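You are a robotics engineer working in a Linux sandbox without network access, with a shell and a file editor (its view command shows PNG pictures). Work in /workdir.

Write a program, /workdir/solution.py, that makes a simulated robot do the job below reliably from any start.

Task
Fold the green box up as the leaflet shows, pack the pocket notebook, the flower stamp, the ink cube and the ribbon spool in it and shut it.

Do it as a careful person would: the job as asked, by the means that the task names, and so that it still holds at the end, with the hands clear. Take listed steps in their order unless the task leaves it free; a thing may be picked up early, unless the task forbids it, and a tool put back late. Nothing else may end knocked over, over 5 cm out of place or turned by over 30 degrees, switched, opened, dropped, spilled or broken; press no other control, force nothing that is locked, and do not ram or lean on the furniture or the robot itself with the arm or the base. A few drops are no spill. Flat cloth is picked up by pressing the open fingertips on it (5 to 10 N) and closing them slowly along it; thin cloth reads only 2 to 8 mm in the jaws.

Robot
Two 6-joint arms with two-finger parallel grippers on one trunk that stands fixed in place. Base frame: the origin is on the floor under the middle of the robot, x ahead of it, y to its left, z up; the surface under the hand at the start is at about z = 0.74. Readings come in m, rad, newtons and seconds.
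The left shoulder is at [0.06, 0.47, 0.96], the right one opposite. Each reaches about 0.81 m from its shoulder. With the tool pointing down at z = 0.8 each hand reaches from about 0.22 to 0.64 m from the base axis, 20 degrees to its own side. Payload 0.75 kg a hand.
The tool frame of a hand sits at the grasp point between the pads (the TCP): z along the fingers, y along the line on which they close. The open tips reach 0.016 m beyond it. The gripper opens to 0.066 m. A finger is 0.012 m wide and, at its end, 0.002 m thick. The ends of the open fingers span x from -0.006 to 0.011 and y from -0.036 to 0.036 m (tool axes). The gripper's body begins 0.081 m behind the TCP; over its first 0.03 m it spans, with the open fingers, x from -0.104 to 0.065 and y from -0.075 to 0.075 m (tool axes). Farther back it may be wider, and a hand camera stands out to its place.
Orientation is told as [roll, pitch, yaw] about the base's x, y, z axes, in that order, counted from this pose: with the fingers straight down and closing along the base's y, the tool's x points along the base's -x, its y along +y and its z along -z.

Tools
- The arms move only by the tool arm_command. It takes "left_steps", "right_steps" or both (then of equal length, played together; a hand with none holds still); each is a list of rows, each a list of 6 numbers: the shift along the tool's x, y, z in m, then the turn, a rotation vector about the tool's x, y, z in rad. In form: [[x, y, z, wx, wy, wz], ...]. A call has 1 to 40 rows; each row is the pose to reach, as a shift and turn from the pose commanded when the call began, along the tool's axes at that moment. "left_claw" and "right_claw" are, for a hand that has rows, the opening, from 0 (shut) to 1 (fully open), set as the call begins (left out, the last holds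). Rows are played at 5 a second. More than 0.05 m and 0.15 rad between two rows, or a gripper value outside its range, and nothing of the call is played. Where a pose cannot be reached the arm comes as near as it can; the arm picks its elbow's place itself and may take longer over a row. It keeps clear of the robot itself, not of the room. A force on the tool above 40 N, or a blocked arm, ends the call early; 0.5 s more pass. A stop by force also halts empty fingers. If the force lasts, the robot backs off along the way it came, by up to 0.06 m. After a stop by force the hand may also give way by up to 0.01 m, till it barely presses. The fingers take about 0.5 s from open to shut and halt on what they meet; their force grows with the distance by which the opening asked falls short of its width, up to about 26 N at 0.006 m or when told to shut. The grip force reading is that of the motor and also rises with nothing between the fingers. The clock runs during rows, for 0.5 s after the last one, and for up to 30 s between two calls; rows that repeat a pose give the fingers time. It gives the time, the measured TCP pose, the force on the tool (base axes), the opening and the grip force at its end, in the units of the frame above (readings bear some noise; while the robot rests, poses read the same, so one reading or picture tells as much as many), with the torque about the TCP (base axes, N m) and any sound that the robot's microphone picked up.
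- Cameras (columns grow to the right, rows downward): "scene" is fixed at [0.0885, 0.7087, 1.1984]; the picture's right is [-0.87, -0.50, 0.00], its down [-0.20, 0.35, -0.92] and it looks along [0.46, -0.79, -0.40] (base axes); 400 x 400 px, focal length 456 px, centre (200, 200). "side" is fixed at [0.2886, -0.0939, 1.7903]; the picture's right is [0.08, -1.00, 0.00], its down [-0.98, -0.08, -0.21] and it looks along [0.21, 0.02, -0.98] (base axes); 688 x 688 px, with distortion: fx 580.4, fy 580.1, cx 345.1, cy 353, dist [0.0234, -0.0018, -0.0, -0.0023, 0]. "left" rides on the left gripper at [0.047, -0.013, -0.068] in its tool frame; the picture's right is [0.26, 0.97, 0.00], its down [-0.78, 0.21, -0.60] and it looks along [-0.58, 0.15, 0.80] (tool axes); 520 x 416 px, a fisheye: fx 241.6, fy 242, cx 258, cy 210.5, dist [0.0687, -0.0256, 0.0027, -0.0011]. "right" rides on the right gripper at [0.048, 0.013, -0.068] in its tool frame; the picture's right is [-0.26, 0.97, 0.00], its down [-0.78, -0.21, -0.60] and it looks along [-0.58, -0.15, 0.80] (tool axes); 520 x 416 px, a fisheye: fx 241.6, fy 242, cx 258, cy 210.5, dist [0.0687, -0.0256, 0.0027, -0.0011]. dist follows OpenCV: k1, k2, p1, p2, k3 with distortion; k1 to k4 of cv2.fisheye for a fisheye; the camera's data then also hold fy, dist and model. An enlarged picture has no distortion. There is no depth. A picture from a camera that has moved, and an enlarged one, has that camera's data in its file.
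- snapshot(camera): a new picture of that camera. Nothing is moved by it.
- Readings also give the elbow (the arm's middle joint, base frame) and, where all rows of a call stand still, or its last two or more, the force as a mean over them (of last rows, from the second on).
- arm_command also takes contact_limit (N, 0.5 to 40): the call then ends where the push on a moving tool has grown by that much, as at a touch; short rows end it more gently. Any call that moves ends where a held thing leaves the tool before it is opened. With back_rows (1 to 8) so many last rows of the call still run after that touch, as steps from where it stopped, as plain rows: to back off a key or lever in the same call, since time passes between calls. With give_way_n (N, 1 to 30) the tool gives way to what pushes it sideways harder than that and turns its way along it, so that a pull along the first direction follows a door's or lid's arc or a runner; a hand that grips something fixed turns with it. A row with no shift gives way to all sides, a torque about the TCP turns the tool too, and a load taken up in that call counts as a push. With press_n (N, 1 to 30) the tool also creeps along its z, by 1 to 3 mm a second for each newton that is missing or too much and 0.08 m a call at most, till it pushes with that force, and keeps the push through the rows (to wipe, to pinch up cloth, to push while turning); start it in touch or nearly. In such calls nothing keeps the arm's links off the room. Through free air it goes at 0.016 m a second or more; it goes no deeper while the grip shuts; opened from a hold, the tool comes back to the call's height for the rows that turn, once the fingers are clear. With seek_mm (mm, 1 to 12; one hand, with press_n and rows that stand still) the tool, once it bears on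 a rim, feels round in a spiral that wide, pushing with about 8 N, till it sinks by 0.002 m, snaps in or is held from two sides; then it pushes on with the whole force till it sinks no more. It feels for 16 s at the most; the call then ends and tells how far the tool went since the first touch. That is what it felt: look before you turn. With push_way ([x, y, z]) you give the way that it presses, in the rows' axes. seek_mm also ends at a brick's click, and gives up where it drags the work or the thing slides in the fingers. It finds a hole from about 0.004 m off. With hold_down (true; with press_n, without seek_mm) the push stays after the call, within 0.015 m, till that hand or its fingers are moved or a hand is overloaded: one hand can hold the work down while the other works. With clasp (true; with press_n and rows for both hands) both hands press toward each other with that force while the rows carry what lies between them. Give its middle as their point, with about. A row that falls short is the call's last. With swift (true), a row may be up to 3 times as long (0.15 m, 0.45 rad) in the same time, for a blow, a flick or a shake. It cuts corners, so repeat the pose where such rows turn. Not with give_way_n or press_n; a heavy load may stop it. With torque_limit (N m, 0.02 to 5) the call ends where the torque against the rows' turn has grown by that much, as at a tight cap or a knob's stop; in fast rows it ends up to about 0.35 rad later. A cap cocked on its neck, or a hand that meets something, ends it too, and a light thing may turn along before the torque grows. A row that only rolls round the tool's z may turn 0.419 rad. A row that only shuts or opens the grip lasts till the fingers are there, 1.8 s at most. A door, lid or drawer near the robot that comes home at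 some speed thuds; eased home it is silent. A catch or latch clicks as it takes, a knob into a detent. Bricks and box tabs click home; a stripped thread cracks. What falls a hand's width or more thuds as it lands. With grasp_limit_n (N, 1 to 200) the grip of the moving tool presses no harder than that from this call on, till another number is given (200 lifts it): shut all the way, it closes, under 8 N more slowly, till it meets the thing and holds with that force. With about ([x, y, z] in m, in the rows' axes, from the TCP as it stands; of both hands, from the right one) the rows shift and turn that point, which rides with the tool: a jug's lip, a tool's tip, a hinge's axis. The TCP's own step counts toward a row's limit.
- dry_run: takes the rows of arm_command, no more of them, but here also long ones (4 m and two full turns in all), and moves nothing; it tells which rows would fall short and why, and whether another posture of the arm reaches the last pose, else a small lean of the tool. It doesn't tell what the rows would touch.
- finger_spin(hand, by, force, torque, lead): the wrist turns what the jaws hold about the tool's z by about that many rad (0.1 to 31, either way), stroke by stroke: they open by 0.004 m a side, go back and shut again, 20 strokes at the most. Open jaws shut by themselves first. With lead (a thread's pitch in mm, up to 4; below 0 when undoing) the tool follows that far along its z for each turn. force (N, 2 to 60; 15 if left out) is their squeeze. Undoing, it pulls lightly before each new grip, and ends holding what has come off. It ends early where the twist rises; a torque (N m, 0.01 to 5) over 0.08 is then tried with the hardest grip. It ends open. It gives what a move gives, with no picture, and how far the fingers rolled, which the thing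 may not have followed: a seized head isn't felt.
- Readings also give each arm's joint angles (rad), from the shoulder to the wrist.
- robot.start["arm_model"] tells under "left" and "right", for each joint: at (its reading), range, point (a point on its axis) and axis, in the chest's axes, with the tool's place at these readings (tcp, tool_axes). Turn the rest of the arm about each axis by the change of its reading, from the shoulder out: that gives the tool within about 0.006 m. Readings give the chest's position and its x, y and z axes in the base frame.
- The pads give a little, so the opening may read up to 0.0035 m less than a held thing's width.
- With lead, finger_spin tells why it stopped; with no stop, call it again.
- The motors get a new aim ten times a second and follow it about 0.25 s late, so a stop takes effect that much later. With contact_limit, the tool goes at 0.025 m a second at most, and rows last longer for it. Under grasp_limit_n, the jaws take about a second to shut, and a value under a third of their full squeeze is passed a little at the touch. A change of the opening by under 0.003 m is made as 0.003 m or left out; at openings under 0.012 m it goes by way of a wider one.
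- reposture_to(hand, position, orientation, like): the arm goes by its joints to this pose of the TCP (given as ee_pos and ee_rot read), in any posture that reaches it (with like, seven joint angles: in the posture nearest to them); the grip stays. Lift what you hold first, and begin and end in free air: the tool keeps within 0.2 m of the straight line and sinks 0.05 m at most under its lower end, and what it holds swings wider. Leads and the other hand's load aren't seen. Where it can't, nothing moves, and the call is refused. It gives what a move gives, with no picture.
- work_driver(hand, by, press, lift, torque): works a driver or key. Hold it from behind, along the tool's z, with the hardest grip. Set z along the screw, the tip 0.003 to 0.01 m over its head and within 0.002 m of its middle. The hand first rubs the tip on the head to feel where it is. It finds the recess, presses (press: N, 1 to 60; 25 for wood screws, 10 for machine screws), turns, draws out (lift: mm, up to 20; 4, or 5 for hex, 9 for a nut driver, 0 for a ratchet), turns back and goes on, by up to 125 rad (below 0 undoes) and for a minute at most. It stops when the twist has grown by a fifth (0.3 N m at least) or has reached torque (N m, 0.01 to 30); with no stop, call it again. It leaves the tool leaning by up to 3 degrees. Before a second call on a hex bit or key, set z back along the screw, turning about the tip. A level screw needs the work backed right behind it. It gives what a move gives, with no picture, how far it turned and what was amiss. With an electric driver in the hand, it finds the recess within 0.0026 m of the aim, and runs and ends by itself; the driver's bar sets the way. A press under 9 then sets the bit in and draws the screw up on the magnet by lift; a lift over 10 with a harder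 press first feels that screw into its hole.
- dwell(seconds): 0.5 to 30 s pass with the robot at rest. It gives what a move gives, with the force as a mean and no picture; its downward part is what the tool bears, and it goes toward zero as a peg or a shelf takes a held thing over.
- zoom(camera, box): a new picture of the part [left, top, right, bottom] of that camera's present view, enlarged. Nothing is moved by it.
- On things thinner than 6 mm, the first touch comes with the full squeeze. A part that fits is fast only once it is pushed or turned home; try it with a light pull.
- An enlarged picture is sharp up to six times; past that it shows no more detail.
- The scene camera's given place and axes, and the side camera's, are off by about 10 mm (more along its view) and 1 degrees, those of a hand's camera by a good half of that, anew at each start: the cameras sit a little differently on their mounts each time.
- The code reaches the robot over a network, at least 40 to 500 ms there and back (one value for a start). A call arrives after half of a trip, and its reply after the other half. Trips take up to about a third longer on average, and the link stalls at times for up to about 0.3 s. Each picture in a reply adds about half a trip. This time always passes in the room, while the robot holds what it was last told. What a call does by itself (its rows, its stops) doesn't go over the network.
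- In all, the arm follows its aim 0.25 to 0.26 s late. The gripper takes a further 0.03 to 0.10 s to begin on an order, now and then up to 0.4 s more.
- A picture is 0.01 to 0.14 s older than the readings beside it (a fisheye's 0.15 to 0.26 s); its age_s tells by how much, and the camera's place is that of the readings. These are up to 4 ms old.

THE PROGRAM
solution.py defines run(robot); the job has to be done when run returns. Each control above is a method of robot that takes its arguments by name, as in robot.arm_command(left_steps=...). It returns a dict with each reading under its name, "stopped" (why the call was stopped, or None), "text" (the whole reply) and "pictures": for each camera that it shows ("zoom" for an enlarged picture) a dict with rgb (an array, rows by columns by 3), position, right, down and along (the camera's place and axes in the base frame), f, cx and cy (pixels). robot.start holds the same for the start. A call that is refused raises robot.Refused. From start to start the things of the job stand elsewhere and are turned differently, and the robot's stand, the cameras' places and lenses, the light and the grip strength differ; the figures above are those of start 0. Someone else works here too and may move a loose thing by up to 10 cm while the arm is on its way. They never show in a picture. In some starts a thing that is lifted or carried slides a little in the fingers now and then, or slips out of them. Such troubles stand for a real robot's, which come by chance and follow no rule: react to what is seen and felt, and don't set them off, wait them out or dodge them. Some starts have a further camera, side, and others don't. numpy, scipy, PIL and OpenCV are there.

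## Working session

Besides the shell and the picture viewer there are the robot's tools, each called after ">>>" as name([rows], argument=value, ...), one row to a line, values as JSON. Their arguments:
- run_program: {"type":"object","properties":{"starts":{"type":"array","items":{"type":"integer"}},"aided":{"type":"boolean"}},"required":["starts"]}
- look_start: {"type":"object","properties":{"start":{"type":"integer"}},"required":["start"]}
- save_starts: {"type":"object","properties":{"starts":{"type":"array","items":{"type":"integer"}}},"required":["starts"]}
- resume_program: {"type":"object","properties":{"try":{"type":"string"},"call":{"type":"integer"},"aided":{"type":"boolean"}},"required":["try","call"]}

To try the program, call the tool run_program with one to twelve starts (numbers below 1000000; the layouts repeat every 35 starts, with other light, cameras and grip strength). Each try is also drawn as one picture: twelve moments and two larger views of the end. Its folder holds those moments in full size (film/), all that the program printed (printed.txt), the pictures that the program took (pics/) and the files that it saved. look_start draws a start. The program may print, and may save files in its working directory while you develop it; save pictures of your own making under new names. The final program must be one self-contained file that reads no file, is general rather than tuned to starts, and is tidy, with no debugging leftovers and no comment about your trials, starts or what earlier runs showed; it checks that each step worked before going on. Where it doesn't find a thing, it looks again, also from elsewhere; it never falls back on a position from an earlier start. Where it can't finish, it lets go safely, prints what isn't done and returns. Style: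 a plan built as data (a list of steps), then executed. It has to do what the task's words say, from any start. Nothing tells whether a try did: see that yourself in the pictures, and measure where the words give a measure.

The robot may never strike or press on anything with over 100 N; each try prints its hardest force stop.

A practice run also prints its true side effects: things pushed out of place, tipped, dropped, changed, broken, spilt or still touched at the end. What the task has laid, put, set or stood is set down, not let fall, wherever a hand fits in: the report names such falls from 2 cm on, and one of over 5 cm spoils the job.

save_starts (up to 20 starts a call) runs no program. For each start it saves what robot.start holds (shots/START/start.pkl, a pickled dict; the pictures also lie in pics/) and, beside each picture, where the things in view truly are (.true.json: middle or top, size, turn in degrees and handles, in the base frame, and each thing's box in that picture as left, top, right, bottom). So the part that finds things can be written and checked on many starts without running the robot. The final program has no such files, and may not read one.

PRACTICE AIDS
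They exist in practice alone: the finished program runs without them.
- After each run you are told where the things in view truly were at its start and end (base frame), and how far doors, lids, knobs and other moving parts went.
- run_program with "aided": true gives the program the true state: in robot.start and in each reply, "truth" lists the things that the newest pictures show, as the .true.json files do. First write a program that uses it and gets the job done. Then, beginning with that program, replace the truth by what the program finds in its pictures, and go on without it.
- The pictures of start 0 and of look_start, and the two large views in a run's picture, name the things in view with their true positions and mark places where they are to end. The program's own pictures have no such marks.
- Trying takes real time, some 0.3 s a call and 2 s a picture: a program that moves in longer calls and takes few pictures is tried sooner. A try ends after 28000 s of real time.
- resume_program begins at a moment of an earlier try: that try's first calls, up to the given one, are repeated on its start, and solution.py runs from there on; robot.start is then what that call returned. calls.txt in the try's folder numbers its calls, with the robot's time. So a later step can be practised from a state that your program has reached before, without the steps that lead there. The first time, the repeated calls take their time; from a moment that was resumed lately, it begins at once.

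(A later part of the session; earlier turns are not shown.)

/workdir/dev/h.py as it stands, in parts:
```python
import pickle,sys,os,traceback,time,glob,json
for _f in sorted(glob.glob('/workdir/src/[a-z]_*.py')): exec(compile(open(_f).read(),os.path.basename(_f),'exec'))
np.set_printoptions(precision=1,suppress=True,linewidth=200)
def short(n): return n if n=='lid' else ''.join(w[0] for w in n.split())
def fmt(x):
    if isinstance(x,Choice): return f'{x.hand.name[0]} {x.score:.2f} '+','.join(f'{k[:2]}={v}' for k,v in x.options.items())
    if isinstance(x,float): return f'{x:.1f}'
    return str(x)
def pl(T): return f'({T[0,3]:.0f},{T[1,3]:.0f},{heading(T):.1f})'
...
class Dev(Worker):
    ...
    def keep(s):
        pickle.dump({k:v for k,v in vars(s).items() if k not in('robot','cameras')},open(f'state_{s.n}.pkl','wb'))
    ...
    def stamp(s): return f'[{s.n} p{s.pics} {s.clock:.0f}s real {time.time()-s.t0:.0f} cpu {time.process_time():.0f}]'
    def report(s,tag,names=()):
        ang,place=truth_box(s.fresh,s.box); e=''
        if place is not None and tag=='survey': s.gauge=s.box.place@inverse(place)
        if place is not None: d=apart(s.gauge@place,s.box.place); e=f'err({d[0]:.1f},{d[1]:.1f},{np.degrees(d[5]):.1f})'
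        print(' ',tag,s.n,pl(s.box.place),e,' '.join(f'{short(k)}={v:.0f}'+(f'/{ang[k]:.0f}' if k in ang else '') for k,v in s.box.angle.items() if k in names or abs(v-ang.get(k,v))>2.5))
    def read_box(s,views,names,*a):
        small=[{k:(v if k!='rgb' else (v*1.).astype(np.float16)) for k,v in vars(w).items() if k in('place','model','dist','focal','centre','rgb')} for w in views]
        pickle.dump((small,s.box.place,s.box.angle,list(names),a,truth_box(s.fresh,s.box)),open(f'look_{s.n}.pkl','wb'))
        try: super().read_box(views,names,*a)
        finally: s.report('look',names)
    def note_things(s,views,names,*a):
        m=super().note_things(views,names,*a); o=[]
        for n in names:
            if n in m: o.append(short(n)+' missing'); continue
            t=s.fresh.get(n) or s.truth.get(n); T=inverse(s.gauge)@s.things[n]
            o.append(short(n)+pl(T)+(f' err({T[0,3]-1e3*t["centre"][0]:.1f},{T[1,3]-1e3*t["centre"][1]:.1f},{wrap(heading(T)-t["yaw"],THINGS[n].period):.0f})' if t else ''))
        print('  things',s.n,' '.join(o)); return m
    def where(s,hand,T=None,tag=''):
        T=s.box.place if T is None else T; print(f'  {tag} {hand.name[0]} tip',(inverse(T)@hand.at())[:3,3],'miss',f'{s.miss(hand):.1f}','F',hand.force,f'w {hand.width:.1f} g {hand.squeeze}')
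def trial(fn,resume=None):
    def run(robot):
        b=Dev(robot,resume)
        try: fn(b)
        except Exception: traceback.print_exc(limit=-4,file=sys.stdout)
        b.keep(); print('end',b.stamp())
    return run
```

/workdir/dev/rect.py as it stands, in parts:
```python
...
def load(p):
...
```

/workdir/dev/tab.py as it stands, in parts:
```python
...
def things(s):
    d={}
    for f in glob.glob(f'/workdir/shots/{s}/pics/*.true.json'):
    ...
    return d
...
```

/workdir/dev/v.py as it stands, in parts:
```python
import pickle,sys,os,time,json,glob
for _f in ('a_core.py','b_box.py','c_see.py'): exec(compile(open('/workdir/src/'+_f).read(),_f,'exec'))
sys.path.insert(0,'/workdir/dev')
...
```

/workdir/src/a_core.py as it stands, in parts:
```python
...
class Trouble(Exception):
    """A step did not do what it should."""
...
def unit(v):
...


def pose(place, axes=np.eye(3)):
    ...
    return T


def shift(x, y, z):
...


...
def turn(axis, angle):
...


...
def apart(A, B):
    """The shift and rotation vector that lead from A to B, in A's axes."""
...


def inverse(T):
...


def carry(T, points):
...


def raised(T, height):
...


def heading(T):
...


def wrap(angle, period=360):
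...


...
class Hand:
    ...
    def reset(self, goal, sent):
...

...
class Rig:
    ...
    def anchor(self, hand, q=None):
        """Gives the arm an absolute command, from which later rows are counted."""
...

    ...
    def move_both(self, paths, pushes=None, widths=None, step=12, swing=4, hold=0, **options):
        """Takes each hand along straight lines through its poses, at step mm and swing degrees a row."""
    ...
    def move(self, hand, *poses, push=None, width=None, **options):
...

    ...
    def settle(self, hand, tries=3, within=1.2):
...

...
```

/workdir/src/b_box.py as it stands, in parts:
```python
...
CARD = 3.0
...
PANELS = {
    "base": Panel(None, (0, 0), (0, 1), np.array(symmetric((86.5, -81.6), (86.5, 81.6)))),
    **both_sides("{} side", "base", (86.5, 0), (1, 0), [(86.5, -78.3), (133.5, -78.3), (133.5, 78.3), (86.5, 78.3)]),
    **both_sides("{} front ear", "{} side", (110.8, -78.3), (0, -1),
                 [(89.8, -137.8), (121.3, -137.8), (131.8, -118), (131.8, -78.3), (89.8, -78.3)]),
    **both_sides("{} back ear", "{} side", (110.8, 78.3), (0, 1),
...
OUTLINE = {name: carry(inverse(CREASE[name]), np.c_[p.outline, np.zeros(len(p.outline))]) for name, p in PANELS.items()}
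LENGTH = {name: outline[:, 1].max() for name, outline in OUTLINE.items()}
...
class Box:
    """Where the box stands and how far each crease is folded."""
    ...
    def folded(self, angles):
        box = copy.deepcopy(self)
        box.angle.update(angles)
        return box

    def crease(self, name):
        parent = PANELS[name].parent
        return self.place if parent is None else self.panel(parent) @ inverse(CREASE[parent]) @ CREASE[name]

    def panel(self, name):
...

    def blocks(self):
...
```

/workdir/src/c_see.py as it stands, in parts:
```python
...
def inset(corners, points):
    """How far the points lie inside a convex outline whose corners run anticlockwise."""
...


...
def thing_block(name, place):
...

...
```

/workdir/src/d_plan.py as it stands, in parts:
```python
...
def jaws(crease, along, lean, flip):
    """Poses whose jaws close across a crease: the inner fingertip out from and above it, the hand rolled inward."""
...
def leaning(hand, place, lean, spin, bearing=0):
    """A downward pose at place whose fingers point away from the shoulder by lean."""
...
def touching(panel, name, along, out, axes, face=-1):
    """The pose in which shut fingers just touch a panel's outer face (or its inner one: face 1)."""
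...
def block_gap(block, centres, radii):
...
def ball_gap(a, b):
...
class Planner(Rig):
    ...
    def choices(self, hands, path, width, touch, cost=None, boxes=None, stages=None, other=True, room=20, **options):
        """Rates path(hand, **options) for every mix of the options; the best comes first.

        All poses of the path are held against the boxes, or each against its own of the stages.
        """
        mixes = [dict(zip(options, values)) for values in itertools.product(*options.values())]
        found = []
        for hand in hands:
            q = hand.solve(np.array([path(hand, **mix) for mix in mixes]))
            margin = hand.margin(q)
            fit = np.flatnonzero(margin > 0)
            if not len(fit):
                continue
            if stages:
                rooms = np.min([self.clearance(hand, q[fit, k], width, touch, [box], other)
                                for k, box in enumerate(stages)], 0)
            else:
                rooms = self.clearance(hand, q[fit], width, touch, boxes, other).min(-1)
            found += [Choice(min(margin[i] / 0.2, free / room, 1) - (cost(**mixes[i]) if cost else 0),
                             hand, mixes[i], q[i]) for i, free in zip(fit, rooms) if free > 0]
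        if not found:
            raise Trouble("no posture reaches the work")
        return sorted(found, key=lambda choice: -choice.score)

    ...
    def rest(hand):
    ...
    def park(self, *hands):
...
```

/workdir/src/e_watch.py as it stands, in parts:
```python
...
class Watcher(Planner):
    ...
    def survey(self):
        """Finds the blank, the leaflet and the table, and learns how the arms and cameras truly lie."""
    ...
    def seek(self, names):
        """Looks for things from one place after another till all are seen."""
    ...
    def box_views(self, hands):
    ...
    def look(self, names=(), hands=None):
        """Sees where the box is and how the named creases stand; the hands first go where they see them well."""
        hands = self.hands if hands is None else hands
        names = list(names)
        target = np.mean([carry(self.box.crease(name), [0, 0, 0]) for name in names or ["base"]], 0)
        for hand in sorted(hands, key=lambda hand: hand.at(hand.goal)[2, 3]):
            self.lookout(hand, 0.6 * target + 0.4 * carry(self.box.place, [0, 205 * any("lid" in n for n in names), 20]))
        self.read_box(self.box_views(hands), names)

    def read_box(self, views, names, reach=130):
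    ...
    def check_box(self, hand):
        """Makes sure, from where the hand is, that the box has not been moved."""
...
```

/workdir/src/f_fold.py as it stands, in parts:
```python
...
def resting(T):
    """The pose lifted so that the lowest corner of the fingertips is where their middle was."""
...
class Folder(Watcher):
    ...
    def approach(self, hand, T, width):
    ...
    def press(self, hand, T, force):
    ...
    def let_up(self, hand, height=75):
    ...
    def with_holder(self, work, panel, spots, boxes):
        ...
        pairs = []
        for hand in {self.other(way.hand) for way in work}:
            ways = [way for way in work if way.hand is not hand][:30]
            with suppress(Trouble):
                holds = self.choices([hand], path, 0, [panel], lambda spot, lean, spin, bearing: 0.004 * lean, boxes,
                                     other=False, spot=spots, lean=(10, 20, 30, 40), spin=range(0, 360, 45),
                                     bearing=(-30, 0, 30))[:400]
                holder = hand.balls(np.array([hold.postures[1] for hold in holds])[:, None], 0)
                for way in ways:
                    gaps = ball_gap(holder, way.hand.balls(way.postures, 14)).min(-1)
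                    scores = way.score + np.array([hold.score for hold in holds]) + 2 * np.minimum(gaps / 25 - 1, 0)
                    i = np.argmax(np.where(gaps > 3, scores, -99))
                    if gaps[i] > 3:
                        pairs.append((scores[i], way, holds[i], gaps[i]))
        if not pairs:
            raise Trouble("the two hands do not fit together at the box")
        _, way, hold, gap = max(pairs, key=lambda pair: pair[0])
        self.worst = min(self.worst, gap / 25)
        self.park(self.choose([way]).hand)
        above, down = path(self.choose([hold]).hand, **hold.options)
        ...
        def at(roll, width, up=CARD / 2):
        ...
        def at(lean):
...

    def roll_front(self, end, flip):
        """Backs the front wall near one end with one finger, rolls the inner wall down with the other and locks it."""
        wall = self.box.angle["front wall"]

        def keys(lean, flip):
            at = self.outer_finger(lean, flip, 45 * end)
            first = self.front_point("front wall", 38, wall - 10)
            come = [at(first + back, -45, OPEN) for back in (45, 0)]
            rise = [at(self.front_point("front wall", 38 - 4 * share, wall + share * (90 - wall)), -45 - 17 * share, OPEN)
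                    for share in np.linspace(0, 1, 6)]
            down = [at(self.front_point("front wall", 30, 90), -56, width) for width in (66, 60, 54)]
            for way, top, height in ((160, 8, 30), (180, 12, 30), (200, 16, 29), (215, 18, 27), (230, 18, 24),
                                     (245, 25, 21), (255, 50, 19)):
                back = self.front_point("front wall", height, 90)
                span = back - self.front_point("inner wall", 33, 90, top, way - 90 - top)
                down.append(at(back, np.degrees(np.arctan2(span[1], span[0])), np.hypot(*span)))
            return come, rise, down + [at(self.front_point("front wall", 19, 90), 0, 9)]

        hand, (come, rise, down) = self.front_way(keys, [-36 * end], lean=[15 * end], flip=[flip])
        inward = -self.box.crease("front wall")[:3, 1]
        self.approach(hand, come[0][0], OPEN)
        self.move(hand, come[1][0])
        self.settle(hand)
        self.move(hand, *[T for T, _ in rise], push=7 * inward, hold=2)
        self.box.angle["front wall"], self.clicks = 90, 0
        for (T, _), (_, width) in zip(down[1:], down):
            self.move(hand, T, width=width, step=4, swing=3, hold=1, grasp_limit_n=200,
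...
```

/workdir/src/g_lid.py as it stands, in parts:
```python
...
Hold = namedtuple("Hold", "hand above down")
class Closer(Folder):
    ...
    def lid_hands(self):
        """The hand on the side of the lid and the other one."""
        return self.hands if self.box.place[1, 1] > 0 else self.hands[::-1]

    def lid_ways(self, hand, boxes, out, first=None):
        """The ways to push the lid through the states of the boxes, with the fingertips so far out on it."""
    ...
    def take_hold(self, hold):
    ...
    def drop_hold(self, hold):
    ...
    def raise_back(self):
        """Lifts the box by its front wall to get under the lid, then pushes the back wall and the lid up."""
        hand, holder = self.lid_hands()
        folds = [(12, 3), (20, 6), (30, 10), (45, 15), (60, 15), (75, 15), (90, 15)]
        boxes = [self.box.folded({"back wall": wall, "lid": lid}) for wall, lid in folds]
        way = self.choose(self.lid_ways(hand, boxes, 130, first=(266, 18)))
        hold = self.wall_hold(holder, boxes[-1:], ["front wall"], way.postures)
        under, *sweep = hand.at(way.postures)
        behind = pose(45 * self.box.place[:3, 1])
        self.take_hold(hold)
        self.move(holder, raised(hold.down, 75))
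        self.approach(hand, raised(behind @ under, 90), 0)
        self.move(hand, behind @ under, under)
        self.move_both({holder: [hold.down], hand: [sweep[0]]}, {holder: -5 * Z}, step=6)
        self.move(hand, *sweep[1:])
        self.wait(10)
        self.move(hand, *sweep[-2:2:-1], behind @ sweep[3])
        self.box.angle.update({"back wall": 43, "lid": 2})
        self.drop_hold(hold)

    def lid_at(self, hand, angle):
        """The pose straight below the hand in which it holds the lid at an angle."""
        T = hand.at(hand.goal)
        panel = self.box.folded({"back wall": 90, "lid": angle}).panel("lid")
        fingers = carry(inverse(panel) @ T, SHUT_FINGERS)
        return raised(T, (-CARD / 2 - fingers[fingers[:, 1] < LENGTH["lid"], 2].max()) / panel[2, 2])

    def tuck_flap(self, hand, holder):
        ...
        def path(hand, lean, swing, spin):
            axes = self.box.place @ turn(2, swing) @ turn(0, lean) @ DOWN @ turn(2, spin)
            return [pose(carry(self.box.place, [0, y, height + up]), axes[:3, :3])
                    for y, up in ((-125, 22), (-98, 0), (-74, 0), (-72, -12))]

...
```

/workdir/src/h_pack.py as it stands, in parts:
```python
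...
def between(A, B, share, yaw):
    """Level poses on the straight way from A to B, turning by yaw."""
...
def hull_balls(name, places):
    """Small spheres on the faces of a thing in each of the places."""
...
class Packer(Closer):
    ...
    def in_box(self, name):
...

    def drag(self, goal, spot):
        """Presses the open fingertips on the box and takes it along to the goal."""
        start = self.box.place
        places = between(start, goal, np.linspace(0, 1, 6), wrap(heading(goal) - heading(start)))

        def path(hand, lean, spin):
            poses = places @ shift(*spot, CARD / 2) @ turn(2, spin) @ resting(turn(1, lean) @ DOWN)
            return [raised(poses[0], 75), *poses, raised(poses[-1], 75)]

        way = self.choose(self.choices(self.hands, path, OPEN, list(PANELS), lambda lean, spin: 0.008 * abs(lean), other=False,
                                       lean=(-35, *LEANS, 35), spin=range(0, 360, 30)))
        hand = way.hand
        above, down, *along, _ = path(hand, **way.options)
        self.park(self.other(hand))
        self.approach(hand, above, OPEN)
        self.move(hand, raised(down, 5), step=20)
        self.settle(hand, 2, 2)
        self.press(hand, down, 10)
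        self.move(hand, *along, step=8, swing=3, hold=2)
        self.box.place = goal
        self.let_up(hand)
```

```bash
cd /workdir; python3 - <<'E'
def sub(f,a,b,n=1):
    s=open('/workdir/src/'+f).read(); assert s.count(a)>=1,(f,a); open('/workdir/src/'+f,'w').write(s.replace(a,b) if n==0 else s.replace(a,b,n))
s=open('src/h_pack.py').read()
s=s[:s.index('    def drag(self')]+'''    def drag(self, boxes):
        """Presses one hand on the flat lid and one on the base, and takes the box through the places of the boxes."""
        def path(hand, spot, lean, spin):
            poses = [resting(leaning(hand, carry(box.place, [0, spot, CARD / 2]), lean, spin)) for box in boxes]
            return [raised(poses[0], 75), *poses, raised(poses[-1], 75)]

        def on_table(spots):
            return [y for y in spots if inset(self.table, np.array([carry(box.place, [0, y, 0]) for box in boxes])).min() > 30]

        front = (0, -50, -155) if self.box.angle["inner wall"] < 3 else (0, 50)
        ways = [self.choices([hand], path, 0, ["base", "lid", "inner wall"], lambda spot, lean, spin: 0.006 * lean,
                             stages=[boxes[0], *boxes, boxes[-1]], other=False,
                             spot=on_table(spots), lean=(10, 20, 30, 40), spin=range(0, 360, 45))[:12]
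                for hand, spots in zip(self.lid_hands(), ((205, 160, 255), front))]
        pair = max(itertools.product(*ways), key=lambda pair: sum(way.score for way in pair) + min(
            ball_gap(*[way.hand.balls(way.postures, 0) for way in pair]).min() / 15, 3))
        paths = {way.hand: path(self.choose([way]).hand, **way.options) for way in pair}
        self.park()
        for hand, poses in paths.items():
            self.approach(hand, poses[0], 0)
        self.check_box(hand)
        for hand, poses in paths.items():
            self.move(hand, raised(poses[1], 5), step=20)
            self.press(hand, poses[1], 9)
        self.move_both({hand: poses[2:-1] for hand, poses in paths.items()},
                       {hand: 5 * unit((poses[-2] - poses[1])[:3, 3]) - 9 * Z for hand, poses in paths.items()}, hold=2)
        self.box.place = boxes[-1].place
        for hand in paths:
            self.let_up(hand)

    def tow(self, boxes):
        """Clamps a standing wall and takes the box through the places of the boxes."""
        def path(hand, wall, along, lean, flip):
            poses = [jaws(box.crease(wall), along, lean, flip)(-3 * (wall in FRONT), 30) for box in boxes]
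            return [poses[0] @ shift(0, 0, -55), *poses, poses[-1] @ shift(0, 0, -55)]

        walls = ["front wall", "left side", "right side"]
        way = self.choose(self.choices(self.hands, path, 18, FRONT + walls,
                                       lambda wall, along, lean, flip: 0.008 * abs(lean) + 0.1 * walls.index(wall),
                                       stages=[boxes[0], *boxes, boxes[-1]], other=False, room=12,
                                       wall=walls, along=(-30, 0, 30), lean=(-30, -15, 0, 15, 30), flip=(0, 1)))
        above, down, *along, away = path(way.hand, **way.options)
        self.take_hold(Hold(way.hand, above, down))
        self.move(way.hand, *[raised(T, 1.5) for T in along], step=8, swing=2, hold=2)
        self.settle(way.hand, 1, 3)
        self.box.place = boxes[-1].place
        self.drop_hold(Hold(way.hand, away, along[-1]))

    def slide(self, goal):
        """Moves the box, with what is in it, along the table."""
        start, packed = self.box.place, list(filter(self.in_box, self.things))
        boxes = [self.box.moved(place) for place in between(start, goal, np.linspace(0, 1, 7), wrap(heading(goal) - heading(start)))]
        gaps = [self.leaflet_gap(box) for box in boxes]
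        if min(gaps) < min(gaps[0] - 2, 12):
            raise Trouble("the box would touch the leaflet")
        self.brush_past(boxes, set(self.things) - set(packed))
        inside = {name: self.things.pop(name) for name in packed}
        try:
            (self.drag if self.box.angle["back wall"] < 12 else self.tow)(boxes)
        finally:
            self.things.update({name: self.box.place @ inverse(start) @ place for name, place in inside.items()})

    def leaflet_gap(self, box):
        return block_gap(self.leaflet, np.concatenate([carry(box.panel(name), OUTLINE[name]) for name in PANELS]), 0)

    def brush_past(self, boxes, names):
        for name in names:
            balls = hull_balls(name, self.things[name])
            if min(block_gap(block, *balls) for box in boxes for block in box.blocks()) < 14:
                self.in_the_way(name)

    def in_the_way(self, name):
        raise Trouble(f"the {name} is in the way")
'''
open('src/h_pack.py','w').write(s)
sub('b_box.py','''    def crease(self, name):''','''    def moved(self, place):
        box = self.folded({})
        box.place = place
        return box

    def crease(self, name):''')
sub('b_box.py','''        box = copy.deepcopy(self)
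        box.angle.update(angles)
        return box
''','''        box = Box(self.place)
        box.angle = {**self.angle, **angles}
        return box
''')
sub('b_box.py','''        box = self.folded({})
        box.place = place
''','''        box = Box(place)
        box.angle = dict(self.angle)
''')
sub('d_plan.py','''        for hand in hands:
            q = hand.solve''','''        for hand in hands if mixes else ():
            q = hand.solve''')
sub('g_lid.py','''        way = self.choose(self.lid_ways(hand, boxes, 130, first=(266, 18)))''','''        way = self.choose(self.lid_ways(hand, boxes, 130, first=(266, 18)))
        flap = LENGTH["lid flap"] * cos(self.box.angle["lid flap"])''')
sub('g_lid.py','''behind = pose(45 * self.box.place[:3, 1])''','''behind = pose((45 + max(flap, 0)) * self.box.place[:3, 1])''')
sub('g_lid.py','''    def lid_at(self''','''    def lay_back(self):
        """Presses the lid back onto the table, which is to back it while the flap and the wings are creased."""
        hand, holder = self.lid_hands()
        boxes = [self.box.folded({"back wall": self.box.angle["back wall"] * share, "lid": self.box.angle["lid"] * share})
                 for share in np.linspace(1, 0, 5)]

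        def path(hand, lean, spin):
            poses = [touching(box.panel("lid"), "lid", 0, 40, leaning(hand, box.crease("lid")[:3, 3], lean, spin), 1)
                     for box in boxes]
            return [raised(poses[0], 25), *poses]

        way = self.choose(self.choices([holder], path, 0, ["lid", "back wall"], lambda lean, spin: 0.004 * lean,
                                       stages=boxes[:1] + boxes, other=False, lean=(10, 20, 30), spin=range(0, 360, 45)))
        self.park(hand)

    def lid_at(self''') if 0 else None
sub('g_lid.py','''(-74, 0), (-72, -12))''','''(-71, 0), (-69, -12))''')
E
cat > src/i_run.py <<'E'


# ---------------------------------------------------------------- the plan

Step = namedtuple("Step", "title action arguments watch done")
FAIR, GOOD, TRIES = 0.45, 0.6, 5


def folded(**ranges):
    """A test that creases stand within ranges; a name has _ for a space."""
    return lambda work: all(low <= work.box.angle[name.replace("_", " ")] <= high for name, (low, high) in ranges.items())


def stands(name, low, high=180):
    return lambda work: low <= work.box.angle[name] <= high


def locked(work):
    angle = work.box.angle
    return 83 <= angle["front wall"] <= 97 and angle["wall top"] + angle["inner wall"] > 165


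def shut(work):
    angle = work.box.angle
    return angle["back wall"] + angle["lid"] > 174 and angle["lid"] > 82


def crease_steps(name, goal, low, high):
    return [Step(f"lift the {name}", "stand_up", [name], [name], stands(name, 45)),
            Step(f"fold the {name}", "lay_over", [name, goal], [name], stands(name, low, high))]


def ear_step(side, end, goal, high):
    name = f"{side} {end} ear"
    return Step(f"turn in the {name}", "turn_ear", [name, goal], [f"{side} side", name], stands(name, 72, high))


FRONT_WALLS, LID = FRONT[:3], ["back wall", "lid"]
PLAN = [
    *crease_steps("left side", 94, 88, 101),
    *crease_steps("right side", 94, 88, 101),
    *[ear_step(side, end, goal, high) for end, goal, high in (("front", 85, 97), ("back", 87, 100)) for side in ("left", "right")],
    Step("lift the front wall", "lift_front", [], FRONT_WALLS,
         lambda work: sum(work.box.angle[name] for name in FRONT_WALLS) > 15),
    Step("raise the front wall", "raise_front", [], FRONT_WALLS, stands("front wall", 35)),
    Step("lock the inner wall", "roll_front", [-1, 0], FRONT_WALLS, locked),
    *crease_steps("lid flap", 83, 77, 89),
    *crease_steps("left lid wing", 90, 85.5, 100),
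    *crease_steps("right lid wing", 90, 85.5, 100),
    Step("raise the back wall", "raise_back", [], LID, stands("back wall", 28)),
    *[Step(f"pack the {name}", "pack", [name], [], lambda work, name=name: work.in_box(name)) for name in THINGS],
    Step("shut the lid", "shut_lid", [], LID, shut),
]


class Rehearsal(Packer):
    """Goes through a step in thought, to learn how well it fits and which things lie in its way."""

    def __init__(self, work, ignored=()):
        vars(self).update(copy.deepcopy({name: value for name, value in vars(work).items() if name not in ("robot", "cameras")}))
        self.worst, self.ignored, self.brushed = 1.0, set(ignored), set()
        for hand in self.hands:
            hand.goal = hand.read = self.rest(hand)

    def rate(self, action, arguments):
        try:
            getattr(self, action)(*arguments)
        except Trouble:
            self.worst = -1.0
        return self

    def play(self, postures, pushes=None, widths=None, **options):
        for hand, q in postures.items():
            balls = hand.balls(np.array(q), max(hand.width, (widths or {}).get(hand, 0)))
            self.brushed |= {name for name in self.ignored if block_gap(thing_block(name, self.things[name]), *balls).min() < 12}
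            hand.goal = hand.read = q[-1]
            hand.width = (widths or {}).get(hand, hand.width)

    def in_the_way(self, name):
        self.brushed.add(name)

    def skip(self, *arguments, **options):
        return 0

    call = anchor = look = read_box = box_views = check_box = see_thing = skip

    @staticmethod
    def gripping(hand, low, high):
        return True


class Worker(Packer):
    pass
E
cat > dev/reh.py <<'E'
import sys; sys.path.insert(0,'/workdir/dev')
from h import *
import h as H
def base_state():
    S=pickle.load(open('/workdir/runs/078_start0/state_78.pkl','rb')); w=Worker.__new__(Worker); vars(w).update(S); w.robot=w.cameras=None
    for hand in w.hands: hand.offsets*=0; hand.base=np.eye(4)
    w.truth=w.fresh={}
    return w
class Loud(Rehearsal):
    def choose(s,c): s.log.append(fmt(c[0])); return super().choose(c)
    def rate(s,a,args):
        s.log=[]
        try: getattr(s,a)(*args)
        except Trouble as t: s.worst=-1.; s.log.append(str(t))
        return s
if __name__=='__main__':
    w=base_state()
    for st in PLAN:
        t=time.time(); r=Loud(w).rate(st.action,st.arguments); print(f'{st.title}: {r.worst:.2f} {time.time()-t:.1f}s',r.log)
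        w.box,w.things=r.box,r.things
E
python3 dev/reh.py
```

```text
lift the left side: 0.67 0.2s ['r 0.67 al=-30,le=-25,fl=0']
fold the left side: 0.78 2.3s ['l 0.78 al=20,le=30,sp=45', 'r 0.96 sp=(0, -55),le=10,sp=135,be=30']
lift the right side: -1.00 0.1s ['no posture reaches the work']
fold the right side: -1.00 0.3s ['no posture reaches the work']
turn in the left front ear: 0.86 0.3s ['r 1.00 le=0,fl=0', 'l 0.86 sp=(-40, 55),le=30,sp=270,be=-30']
turn in the right front ear: 0.70 0.3s ['r 0.70 le=15,fl=0', 'l 0.88 sp=(-40, 55),le=30,sp=90,be=-30']
turn in the left back ear: 0.48 0.7s ['l 0.48 le=20,fl=1', 'r 0.92 sp=(40, -55),le=20,sp=180,be=30']
turn in the right back ear: -1.00 0.0s ['no posture reaches the work']
lift the front wall: 0.69 0.1s ['r 0.69 al=0,le=8,fl=0']
raise the front wall: 0.79 0.5s ['r 1.00 le=0,fl=0', 'l 0.79 sp=(0, 62),le=40,sp=90,be=-30']
lock the inner wall: -1.00 0.0s ['no posture reaches the work']
lift the lid flap: 0.69 0.2s ['l 0.69 al=-30,le=-15,fl=0']
fold the lid flap: 0.92 1.7s ['l 1.00 al=0,le=0,sp=135', 'r 0.92 sp=(-45, 15),le=20,sp=135,be=0']
lift the left lid wing: 0.51 0.2s ['l 0.51 al=0,le=25,fl=1']
fold the left lid wing: 0.77 2.3s ['l 0.92 al=40,le=0,sp=315', 'r 0.77 sp=(-20, 15),le=30,sp=180,be=30']
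lift the right lid wing: -1.00 0.1s ['no posture reaches the work']
fold the right lid wing: -1.00 0.2s ['no posture reaches the work']
raise the back wall: 0.83 1.0s ['l 1.00 al=0,le=48,sw=0,sp=0', 'r 0.83 al=20,le=30,fl=0']
pack the pocket notebook: -1.00 0.0s ['no grip takes the pocket notebook where it belongs']
pack the ribbon spool: 0.98 0.5s ['r 0.98 go=0,si=240,le=0,fl=0']
pack the flower stamp: -1.00 0.0s ['no grip takes the flower stamp where it belongs']
pack the ink cube: 0.96 0.3s ['r 0.96 go=0,si=0,le=0,fl=1']
shut the lid: -0.05 0.9s ['l 0.93 al=0,le=48,sw=15,sp=0', 'r -0.05 al=-30,le=-30,fl=1', 'r 1.00 le=50,sw=0,sp=0']
```

```bash
cd /workdir; python3 - <<'E'
def sub(f,a,b,n=1):
    s=open('/workdir/src/'+f).read(); assert s.count(a)>=1,(f,a); open('/workdir/src/'+f,'w').write(s.replace(a,b) if n==0 else s.replace(a,b,n))
sub('f_fold.py','''                for way in ways:
                    gaps =''','''                for way in ways:
                    if pairs and way.score + holds[0].score <= max(pair[0] for pair in pairs):
                        break
                    gaps =''')
E
cat > dev/maps.py <<'E'
import os; os.environ['OMP_NUM_THREADS']=os.environ['OPENBLAS_NUM_THREADS']='1'
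from reh import *
from multiprocessing import Pool
def nominal(w,upto):
    A={'left side':65}; seq=[]
    ang=dict.fromkeys(PANELS,0.)
    for st in PLAN:
        if st is upto: break
        a=st.arguments
        if st.action=='stand_up': ang[a[0]]=65
        if st.action in('lay_over','turn_ear'): ang[a[0]]=a[1]
        if st.action=='turn_ear': ang[a[0].split()[0]+' side']=89
        if st.action=='lift_front': ang['inner wall']=25
        if st.action=='raise_front': ang.update({"front wall": 50, "wall top": 7, "inner wall": 60})
        if st.action=='roll_front': ang.update({"front wall": 90,"wall top": 76, "inner wall": 104, "left front ear": 90, "right front ear": 90})
        if st.action=='raise_back': ang.update({"back wall":43,"lid":2})
        if st.action=='lay_back': ang.update({"back wall":3,"lid":0})
    w.box.angle=ang
W=base_state(); W.table=np.array([(160,-760),(860,-760),(860,760),(160,760.)])
W.leaflet=W.leaflet._replace(frame=shift(float(os.environ.get('LEAF',760)),0,TABLE)@LEAFLET_LEAN)
def job(a):
    i,x,y,yaw,args=a; st=PLAN[i]; w=copy.copy(W); w.box=Box(shift(x,y,741.5)@turn(2,yaw)); nominal(w,st); w.things={}
    if st.action in('pack','shut_lid'):
        for n in THINGS:
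            if [n]==st.arguments: w.things[n]=shift(380,(1 if n in('pocket notebook','flower stamp') else -1)*470,TABLE)@turn(2,20); break
            w.things[n]=w.box.place@THINGS[n].slot
    return Loud(w).rate(st.action,args or st.arguments).worst
if __name__=='__main__':
    xs=(330,360,390,420,450,480); ys=eval(os.environ.get('YS','(50,0,-50,-100,-150,-200)')); yaws=eval(os.environ.get('YAWS','(-20,0,20)')); args=eval(os.environ.get('ARGS','None'))
    with Pool(2) as p:
        for i in map(int,sys.argv[1:]) if sys.argv[1:] else range(len(PLAN)):
            r=np.array(p.map(job,[(i,x,y,yaw,args) for yaw in yaws for y in ys for x in xs])).reshape(len(yaws),len(ys),len(xs))
            print(f'{i:2d} {PLAN[i].title[:26]:26s}',' | '.join(' '.join(''.join('.' if v<-0.9 else '-' if v<0 else str(min(9,int(v*10))) for v in row) for row in m) for m in r),flush=True)
E
cd dev; echo "groups: yaw -20|0|20; words: y=50..-200; chars: x=330..480"; time python3 maps.py
```

```text
groups: yaw -20|0|20; words: y=50..-200; chars: x=330..480
 0 lift the left side         .7762- .65765 .28887 .39998 .49999 .69999 | ..7864 ..664- ..7864 ..7986 ..7998 ..7999 | .18987 .65766 .67641 .69850 .69984 .69998
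 1 fold the left side         .09998 .29999 .29988 .29888 .-8774 ..41-. | ..4998 ..3999 ..4998 ..3887 ..2773 ..10.. | .29988 .29999 .09998 .09888 .-8866 ..640.
 2 lift the right side        87660. 998761 999873 999987 999998 999999 | 9861.. 871... 9973.. 99981. 99996- 999994 | 999873 98866- 8764-. 994-.. 9984-. 99983.
 3 fold the right side        88874- 998875 899988 999998 899763 8741-. | 99873- 8872-. 99873. 999862 899885 87543- | 899988 998875 88874- 88621. 798722 65652.
 4 turn in the left front ear .59998 .58898 .58888 .57688 .68763 .641-. | 688888 688888 688888 688888 688874 66543- | 788887 678888 867888 666888 688875 55652.
 5 turn in the right front ea 889987 999999 999999 999998 999864 88510. | 899863 999997 999999 999998 999885 88563- | 8874-. 899760 899986 899998 898875 86652.
 6 turn in the left back ear  888888 788877 587887 688764 7763-. 2-.... | 568888 178888 478888 478776 2464-. -0.... | .27765 .36635 .35787 .35876 .-23-. ......
 7 turn in the right back ear 898876 78876- 5864.. 650-.. --.... ...... | 888888 888887 888863 8863-. 52-... ...... | 888795 879998 899887 89775- 763-.. -.....
 8 lift the front wall        110... 741-.. 99963- 999996 999999 799999 | 1--... 8731-. 999752 999997 999999 999999 | 32--.. 97631- 999763 999997 999999 999999
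 9 raise the front wall       889999 899999 899999 899884 887540 520-.. | 999999 999999 999999 999988 998755 8563-. | 999998 999999 999999 999998 998876 87552.
10 lock the inner wall        0882.. 08885. 088886 08863. 03.... ...... | 01.... 076... 0888.. 08761- .10... ...... | ...... ...... ..2... 0..... -..... ......
11 lift the lid flap          999999 999998 999987 998866 887651 6530.. | 999999 999999 999999 999987 987663 542-.. | 889999 899999 899999 899996 88631- .24541
12 fold the lid flap          ...... 652-.. 988640 999987 999999 999988 | 21-... 786330 999886 999999 999999 999999 | 234630 499886 699999 699999 699999 399999
13 lift the left lid wing     99994. 9995-. 9961.. 961... 53-... 8761.. | ..9999 ..9999 ..9998 ..9986 ..9852 ..741- | ...-99 ...-99 ...-99 ...-99 ...-78 ...146
14 fold the left lid wing     ...... 641-.. 88651- 998875 999988 989998 | ..-... ..2010 ..4653 ..6888 ..7998 ..8999 | .....0 ....1- ....38 ....78 ....69 ....69
15 lift the right lid wing    996-.. 971... 72.... 2..... 30.... 852... | 999998 999995 999960 99962. 9961.. 851... | 999999 999999 999999 999999 999998 999965
16 fold the right lid wing    ...... 652-.. 9721.. 631... 2-.... 664... | 21-... 786330 999886 999984 999850 98840. | 434220 898886 888899 898899 899999 799998
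17 raise the back wall        888888 888888 888888 888888 888884 88843- | 888888 888888 888888 888888 888888 888882 | 588888 588888 577777 577777 586666 587642
18 pack the pocket notebook   999998 999987 988763 7651.. -..... ...... | 999999 999987 998740 630... ...... ...... | 999999 999985 9973-. 0..... ...... ......
19 pack the ribbon spool      988776 999987 999999 999999 999999 999999 | 988761 999987 999998 999999 999999 999999 | 9874-. 999861 999997 999999 999999 999999
20 pack the flower stamp      999999 999987 988764 -42-.. ...... ...... | 999998 999874 652-.. ...... ...... ...... | 999984 984-.. ...... ...... ...... ......
21 pack the ink cube          9951.. 999995 999999 999999 999999 999999 | 999874 999998 999999 999999 999999 999999 | 999887 999999 999999 999999 999999 999999
22 shut the lid               334444 344444 444444 444444 444444 4442-. | 444433 444443 444444 444444 444444 4441.. | ...... ...... ...... ....3. ....4. ......
real	8m32.615s
user	16m3.649s
sys	0m19.151s
```

```bash
cd /workdir; python3 - <<'E'
def sub(f,a,b,n=1):
    s=open('/workdir/src/'+f).read(); assert s.count(a)>=1,(f,a); open('/workdir/src/'+f,'w').write(s.replace(a,b) if n==0 else s.replace(a,b,n))
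sub('f_fold.py','''    def roll_front(self, end, flip):
        """Backs the front wall near one end with one finger, rolls the inner wall down with the other and locks it."""
        wall = self.box.angle["front wall"]
''','''    def roll_front(self):
        """Backs the front wall near one end with one finger, rolls the inner wall down with the other and locks it."""
        wall, end = self.box.angle["front wall"], -self.box.side()
''')
sub('f_fold.py','flip=[flip])','flip=[int(end > 0)])')
sub('b_box.py','''    def crease(self, name):''','''    def side(self):
        """1 if the lid lies to the robot's left, -1 if to its right."""
        return 1 if self.place[1, 1] > 0 else -1

    def crease(self, name):''')
sub('g_lid.py','return self.hands if self.box.place[1, 1] > 0 else self.hands[::-1]','return self.hands[::self.box.side()]')
sub('e_watch.py','''        self.read_box(self.box_views(hands), names)
''','''        views = self.box_views(hands)
        self.read_box(views, names)
        self.note_things(views, list(self.things))
''')
sub('i_run.py','"roll_front", [-1, 0]','"roll_front", []')
sub('i_run.py','''def folded(**ranges):
    """A test that creases stand within ranges; a name has _ for a space."""
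    return lambda work: all(low <= work.box.angle[name.replace("_", " ")] <= high for name, (low, high) in ranges.items())


''','')
sub('i_run.py','''PLAN = [
''','''PLAN = [
    Step("find the box and the things", "survey", [], None, lambda work: work.calibrated),
    Step("slide the blank to the middle", "centre", [], None, lambda work: work.near(next(work.stations()))),
''')
sub('i_run.py','FAIR, GOOD, TRIES = 0.45, 0.6, 5','FAIR, GOOD, TRIES = 0.35, 0.55, 5')
s=open('src/i_run.py').read()
s=s[:s.index('class Worker')]+'''class Worker(Packer):
    """Carries the plan out."""

    def stations(self):
        """Places for the box on the table and clear of the leaflet; the handiest come first."""
        side = self.box.side()
        spots = itertools.product(range(335, 500, 15), range(-140, 50, 30), (0, -12, 12))
        for x, y, yaw in sorted(spots, key=lambda s: abs(s[0] - 412) / 15 + abs(s[1] + 78) / 25 + abs(s[2]) / 5):
            place = shift(x, side * y, self.box.place[2, 3]) @ turn(2, 90 + side * (yaw - 90))
            if inset(self.table, carry(place, OUTLINE["base"])).min() > 5 and self.leaflet_gap(self.box.moved(place)) > 25:
                yield place

    def near(self, place):
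        return np.abs(apart(self.box.place, place) / np.repeat([12, 0.06], 3)).max() < 1

    def loose(self):
        return [name for name in self.things if not self.in_box(name)]

    def clear(self, names):
        for name in sorted(names, key=lambda name: -abs(self.things[name][1, 3])):
            self.put_aside(name)

    def bring(self, place):
        """Slides the box to a place, after putting aside what lies in its way."""
        self.clear(Rehearsal(self, self.loose()).rate("slide", [place]).brushed)
        self.slide(place)
        self.look()

    def centre(self):
        self.seek([name for name in THINGS if name not in self.things])
        self.bring(next(self.stations()))

    def make_room(self, step):
        """Moves the box and the loose things, if need be, till the hands fit well for a step."""
        for _ in range(3):
            best = Rehearsal(self).rate(step.action, step.arguments)
            if best.worst >= FAIR:
                return
            best, others = (best.worst + 0.1, None, ()), set(self.loose()) - set(step.arguments)
            for place in [None, *self.stations()]:
                trial = Rehearsal(self, others)
                if place is not None:
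                    trial.assume(place)
                trial.rate(step.action, step.arguments)
                if trial.worst > best[0] and (place is None or Rehearsal(self, self.loose()).rate("slide", [place]).worst > -1):
                    best = trial.worst, place, trial.brushed
                if best[0] >= GOOD:
                    break
            _, place, names = best
            if place is None and not names:
                return
            self.clear(names)
            if place is not None:
                self.bring(place)

    def let_go(self):
        """Sets down what is held, opens the jaws and draws the hands back from the work."""
        for hand in sorted(self.hands, key=lambda hand: np.linalg.norm(hand.push)):
            hand.reset(hand.read, hand.sent)
            if hand.load and hand.width > 20:
                with suppress(Trouble):
                    self.move(hand, raised(hand.at(), TABLE + GRIP_HEIGHT - hand.at()[2, 3]), step=5, contact_limit=8)
            hand.load = None
            for step in (np.eye(4), shift(0, 0, -45)) if hand.at()[2, 3] < TABLE + 190 else ():
                with suppress(Trouble):
                    self.move(hand, hand.at(hand.goal) @ step, width=min(hand.width + 7 * (hand.width > 1), OPEN), hold=2,
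                              grasp_limit_n=200)
            with suppress(Trouble):
                self.anchor(hand)
        self.park()

    def perform(self, step):
        """Tries a step till it is done; tells whether it is."""
        troubled = False
        for tries_left in range(TRIES, -1, -1):
            try:
                if troubled:
                    self.let_go()
                    if self.calibrated:
                        self.look(step.watch or [])
                        self.seek([name for name in THINGS if name not in self.things])
                troubled = False
                if step.done(self) or not tries_left:
                    break
                if step.watch is not None:
                    self.make_room(step)
                getattr(self, step.action)(*step.arguments)
                if step.watch is not None:
                    self.look(step.watch)
            except Trouble as trouble:
                print(f"While trying to {step.title}: {trouble}.")
                troubled = True
        return not troubled and step.done(self)


def run(robot):
    work = Worker(robot)
    undone = list(itertools.dropwhile(work.perform, PLAN))
    with suppress(Trouble):
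        work.let_go()
    print("Not done: " + ", ".join(step.title for step in undone) if undone else "The box is folded, packed and shut.")
'''
s=s.replace('''    def play(self, postures, pushes''','''    def assume(self, place):
        """Takes the box, with what is in it, to be at a place."""
        motion = place @ inverse(self.box.place)
        self.things.update({name: motion @ self.things[name] for name in filter(self.in_box, self.things)})
        self.box.place = place
        self.brush_past([self.box], self.ignored)

    def play(self, postures, pushes''')
open('src/i_run.py','w').write(s)
s=open('dev/h.py').read()
s=s.replace('''def trial(''','''    def survey(s):
        super().survey(); s.fresh=s.truth; s.report('survey'); print('  table',s.table.min(0),'leaflet',pl(s.leaflet.frame),list(s.corrections),{short(k):pl(v) for k,v in s.things.items()})
    def perform(s,step):
        s.step=PLAN.index(step); s.keep(); print(f'#{s.step}',step.title,s.stamp(),flush=True); return super().perform(step)
    def slide(s,goal): print('  slide',pl(goal)); super().slide(goal)
    def put_aside(s,name): print('  aside',name); super().put_aside(name)
def whole(first=None,last=None):
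    def go(b):
        for st in PLAN[getattr(b,'step',0) if first is None else first:last]:
            if not b.perform(st): print('GAVE UP',st.title); break
        b.step+=1; b.let_go()
    return go
def trial(''')
s=s.replace("print('  things',s.n,' '.join(o)); return m","if len(views)==1: print('  things',s.n,' '.join(o))\n        return m")
open('dev/h.py','w').write(s)
E
cat > solution.py <<'E'
import sys; sys.path.insert(0,'/workdir/dev')
from h import *
run=trial(whole(1,10),(78,78))
E
python3 solution.py
```

```text
(no output)
```

>>> resume_program(try="078_start0", call=78, aided=true)

```text
start 0: the program ran to its end; ended at 1100 s after 516 calls; force stops 1, the hardest at 40 N; side effects: none; picture: runs/080_start0/film.png
truly, at the start (base frame, m): green box middle [0.487, -0.109, 0.741], turned -1.0 degrees; pocket notebook middle [0.627, 0.297, 0.748], turned -35.0 degrees; green box inside top [0.487, -0.107, 0.743], turned -1.0 degrees; flower stamp middle [0.43, 0.277, 0.75], turned 10.0 degrees; ink cube middle [0.37, -0.438, 0.75], turned -88.0 degrees; ribbon spool middle [0.558, -0.429, 0.749], turned -169.0 degrees; green box left front ear middle [0.376, -0.215, 0.741], turned to -0.0 degrees (shut 90.0, open 0.0); green box left side middle [0.377, -0.108, 0.741], turned to 0.0 degrees (shut 90.0, open 0.0); green box front wall middle [0.486, -0.214, 0.741], turned to -0.0 degrees (shut 90.0, open 0.0); green box wall top middle [0.486, -0.241, 0.741], turned to -0.0 degrees (shut 90.0, open 0.0); green box inner wall middle [0.485, -0.268, 0.741], turned to 0.0 degrees (shut 90.0, open 0.0); green box left lid wing middle [0.39, 0.101, 0.741], turned to 0.0 degrees (shut 90.0, open 0.0); green box left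 back ear middle [0.379, -0.003, 0.741], turned to 0.0 degrees (shut 90.0, open 0.0); green box back wall middle [0.489, -0.004, 0.741], turned to -0.0 degrees (shut 90.0, open 0.0); green box right front ear middle [0.596, -0.218, 0.741], turned to -0.0 degrees (shut 90.0, open 0.0); green box lid middle [0.49, 0.096, 0.741], turned to 0.0 degrees (shut 90.0, open 0.0)
truly, at the end (base frame, m): green box middle [0.396, -0.101, 0.741], turned 2.0 degrees; pocket notebook middle [0.627, 0.297, 0.748], turned -35.0 degrees; green box inside top [0.396, -0.1, 0.743], turned 2.0 degrees; flower stamp middle [0.43, 0.277, 0.75], turned 10.0 degrees; ink cube middle [0.37, -0.438, 0.75], turned -88.0 degrees; ribbon spool middle [0.558, -0.429, 0.749], turned -169.0 degrees
truly, parts that move: green box left front ear turns from 90 (shut) to 0 (open) degrees: -0 at the start, -77.2 to 145.3 on the way, 86.2 at the end; green box left side turns from 90 (shut) to 0 (open) degrees: 0 at the start, 0 to 160.6 on the way, 89.4 at the end; green box front wall turns from 90 (shut) to 0 (open) degrees: -0 at the start, -0.4 to 0.4 on the way, 0 at the end; green box wall top turns from 90 (shut) to 0 (open) degrees: -0 at the start, -0.1 to -0 on the way, -0 at the end; green box inner wall turns from 90 (shut) to 0 (open) degrees: 0 at the start, -0.1 to 0 on the way, -0 at the end; green box left lid wing turns from 90 (shut) to 0 (open) degrees: 0 at the start, 0 to 0.3 on the way, 0.2 at the end; green box left back ear turns from 90 (shut) to 0 (open) degrees: 0 at the start, -77.2 to 1.1 on the way, -40.7 at the end; green box back wall turns from 90 (shut) to 0 (open) degrees: -0 at the start, -0.2 to 1 on the way, 0 at the end
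d in row 2 (right hand): the force on the tool passed its limit at 40 N (the readings are from after the stop); the commanded pose is now the measured one']
While trying to lift the left side: the arm stopped in row 2 (right hand): the force on the tool passed its limit at 40 N (the readings are from after the stop); the commanded pose is now the measured one.
  look 169 (488,-86,1.1) err(-0.5,-0.2,0.2) ls=23/22
  way 171 r 0.59 al=-30,le=-25,fl=0
  look 195 (489,-87,1.4) err(-0.3,-0.4,-0.0) ls=65/64
#3 fold the left side [195 p58 328s real 135 cpu 19]
  way 195 l 0.82 al=0,le=30,sp=90
  way 197 r 0.96 sp=(40, -55),le=10,sp=90,be=0
  look 233 (492,-89,1.1) err(-0.4,-0.2,0.0) ls=87/87
  way 233 l 0.79 al=40,le=20,sp=135
  way 235 r 0.96 sp=(0, -55),le=10,sp=135,be=30
  look 271 (494,-91,0.3) err(0.0,-0.0,0.1) ls=94/94 lbe=67/-41
#4 lift the right side [271 p72 473s real 243 cpu 32]
  slide (410,-80,0.0)
  way 271 l 0.94 sp=205,le=10,sp=0
  way 271 r 0.94 sp=0,le=10,sp=45
  look 303 (424,-81,0.3) err(0.4,-0.4,0.0) lbe=-13/-41
  way 303 r 0.50 al=30,le=15,fl=0
  look 323 (399,-95,4.0) err(0.0,0.7,0.1) rs=23/22
  look 340 (397,-97,3.8) err(-0.8,-0.5,0.0) rs=66/64 lbe=68/-41
#5 fold the right side [340 p89 594s real 358 cpu 52]
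  way 340 r 0.86 al=40,le=10,sp=135
  way 342 l 0.96 sp=(-40, 55),le=10,sp=180,be=30
  look 376 (396,-98,2.7) err(-0.6,-0.4,-0.0) rs=97/96 rbe=-39/-43 lbe=67/-41
#6 turn in the left front ear [376 p96 670s real 424 cpu 63]
  way 376 r 1.00 le=0,fl=0
  way 378 l 0.84 sp=(40, 55),le=40,sp=315,be=-30
  look 410 (396,-98,2.8) err(-0.9,-0.2,0.1) ls=90/90 lfe=86/86 lbe=-16/-41
#7 turn in the right front ear [410 p103 737s real 488 cpu 74]
  way 410 r 1.00 le=0,fl=0
  way 412 l 0.92 sp=(-40, 55),le=20,sp=135,be=0
  look 446 (396,-98,2.7) err(-0.6,-0.0,0.2) rs=96/95 rfe=-13/-43 lbe=66/-41
  way 446 r 1.00 le=0,fl=0
  way 448 l 0.88 sp=(0, 55),le=30,sp=45,be=-30
  look 482 (395,-98,2.8) err(-1.0,-0.4,-0.0) rs=89/89 rfe=131/-43 lbe=72/-41
  way 482 r 1.00 le=0,fl=0
  way 484 l 0.88 sp=(0, 55),le=30,sp=225,be=-30
  look 517 (394,-97,2.8) err(-0.9,-0.2,-0.0) rs=90/89 rfe=143 lbe=71/-41
  way 517 r 1.00 le=0,fl=1
  way 519 l 0.88 sp=(40, 55),le=30,sp=180,be=-30
  look 551 (394,-96,2.9) err(-0.7,-0.4,-0.1) rs=90/89 rfe=144 lbe=76/-41
  way 551 r 1.00 le=0,fl=0
  way 553 l 0.84 sp=(0, 55),le=40,sp=270,be=-30
  look 588 (394,-96,2.9) err(-0.7,-0.4,0.0) rs=89/89 rfe=134 lbe=69/-41
GAVE UP turn in the right front ear
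end [594 p138 1100s real 796 cpu 125]
```

```bash
cd /workdir; head -c 2500 runs/080_start0/printed.txt; ls runs/080_start0/ | tr '\n' ' '
```

```text
#1 slide the blank to the middle [78 p26 130s real 0 cpu 1]
  slide (410,-80,0.0)
  way 80 l 0.94 sp=205,le=10,sp=0
  way 80 r 0.94 sp=0,le=10,sp=45
  look 108 (420,-82,0.4) err(-0.4,-0.3,0.1) 
#2 lift the left side [108 p35 181s real 30 cpu 5]
  slide (455,-80,0.0)
  way 108 l 0.94 sp=205,le=10,sp=0
  way 108 r 0.94 sp=0,le=10,sp=45
  look 140 (454,-80,0.1) err(-0.6,-0.2,0.2) 
  way 140 r 0.79 al=-30,le=-15,fl=0
  TEXT 155 ['stopped in row 2 (right hand): the force on the tool passed its limit at 40 N (the readings are from after the stop); the commanded pose is now the measured one']
While trying to lift the left side: the arm stopped in row 2 (right hand): the force on the tool passed its limit at 40 N (the readings are from after the stop); the commanded pose is now the measured one.
  look 169 (488,-86,1.1) err(-0.5,-0.2,0.2) ls=23/22
  way 171 r 0.59 al=-30,le=-25,fl=0
  look 195 (489,-87,1.4) err(-0.3,-0.4,-0.0) ls=65/64
#3 fold the left side [195 p58 328s real 135 cpu 19]
  way 195 l 0.82 al=0,le=30,sp=90
  way 197 r 0.96 sp=(40, -55),le=10,sp=90,be=0
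  look 233 (492,-89,1.1) err(-0.4,-0.2,0.0) ls=87/87
  way 233 l 0.79 al=40,le=20,sp=135
  way 235 r 0.96 sp=(0, -55),le=10,sp=135,be=30
  look 271 (494,-91,0.3) err(0.0,-0.0,0.1) ls=94/94 lbe=67/-41
#4 lift the right side [271 p72 473s real 243 cpu 32]
  slide (410,-80,0.0)
  way 271 l 0.94 sp=205,le=10,sp=0
  way 271 r 0.94 sp=0,le=10,sp=45
  look 303 (424,-81,0.3) err(0.4,-0.4,0.0) lbe=-13/-41
  way 303 r 0.50 al=30,le=15,fl=0
  look 323 (399,-95,4.0) err(0.0,0.7,0.1) rs=23/22
  look 340 (397,-97,3.8) err(-0.8,-0.5,0.0) rs=66/64 lbe=68/-41
#5 fold the right side [340 p89 594s real 358 cpu 52]
  way 340 r 0.86 al=40,le=10,sp=135
  way 342 l 0.96 sp=(-40, 55),le=10,sp=180,be=30
  look 376 (396,-98,2.7) err(-0.6,-0.4,-0.0) rs=97/96 rbe=-39/-43 lbe=67/-41
#6 turn in the left front ear [376 p96 670s real 424 cpu 63]
  way 376 r 1.00 le=0,fl=0
  way 378 l 0.84 sp=(40, 55),le=40,sp=315,be=-30
  look 410 (396,-98,2.8) err(-0.9,-0.2,0.1) ls=90/90 lfe=86/86 lbe=-16/-41
#7 turn in the right front ear [410 p103 737s real 488 cpu 74]
  way 410 r 1.00 le=0,fl=0
  way 412 l 0.92 sp=(-40, 55),le=20,sp=135,be=0
  look 446 (396,-98,2.7) err(-0.6,-0.0,0.2) rs=96/95 rfe=-13/-43 lbe=66/-41
  way 446 r 1.00 le=0,fl=0
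  way 448 l 0.88 sp=(0, 55),le=30,sp=45,be=-30
  look 482 (395,-98,2.8) err(-1.0,-0.4,-0.0) rs=89/89 rfe=131/-43 lbe=72/-41
  way 482 r 1.00 le=0,fl=0
  way 484 l 0.88 sp=(0, 55),le=30,sp=225,be=-30
  look calls.txt cams.pkl film film.png look_108.pkl look_140.pkl look_169.pkl look_195.pkl look_233.pkl look_271.pkl look_303.pkl look_323.pkl look_340.pkl look_376.pkl look_410.pkl look_446.pkl look_482.pkl look_517.pkl look_551.pkl look_588.pkl pics printed.txt solution.py state_108.pkl state_195.pkl state_271.pkl state_340.pkl state_376.pkl state_410.pkl state_594.pkl state_78.pkl 
```

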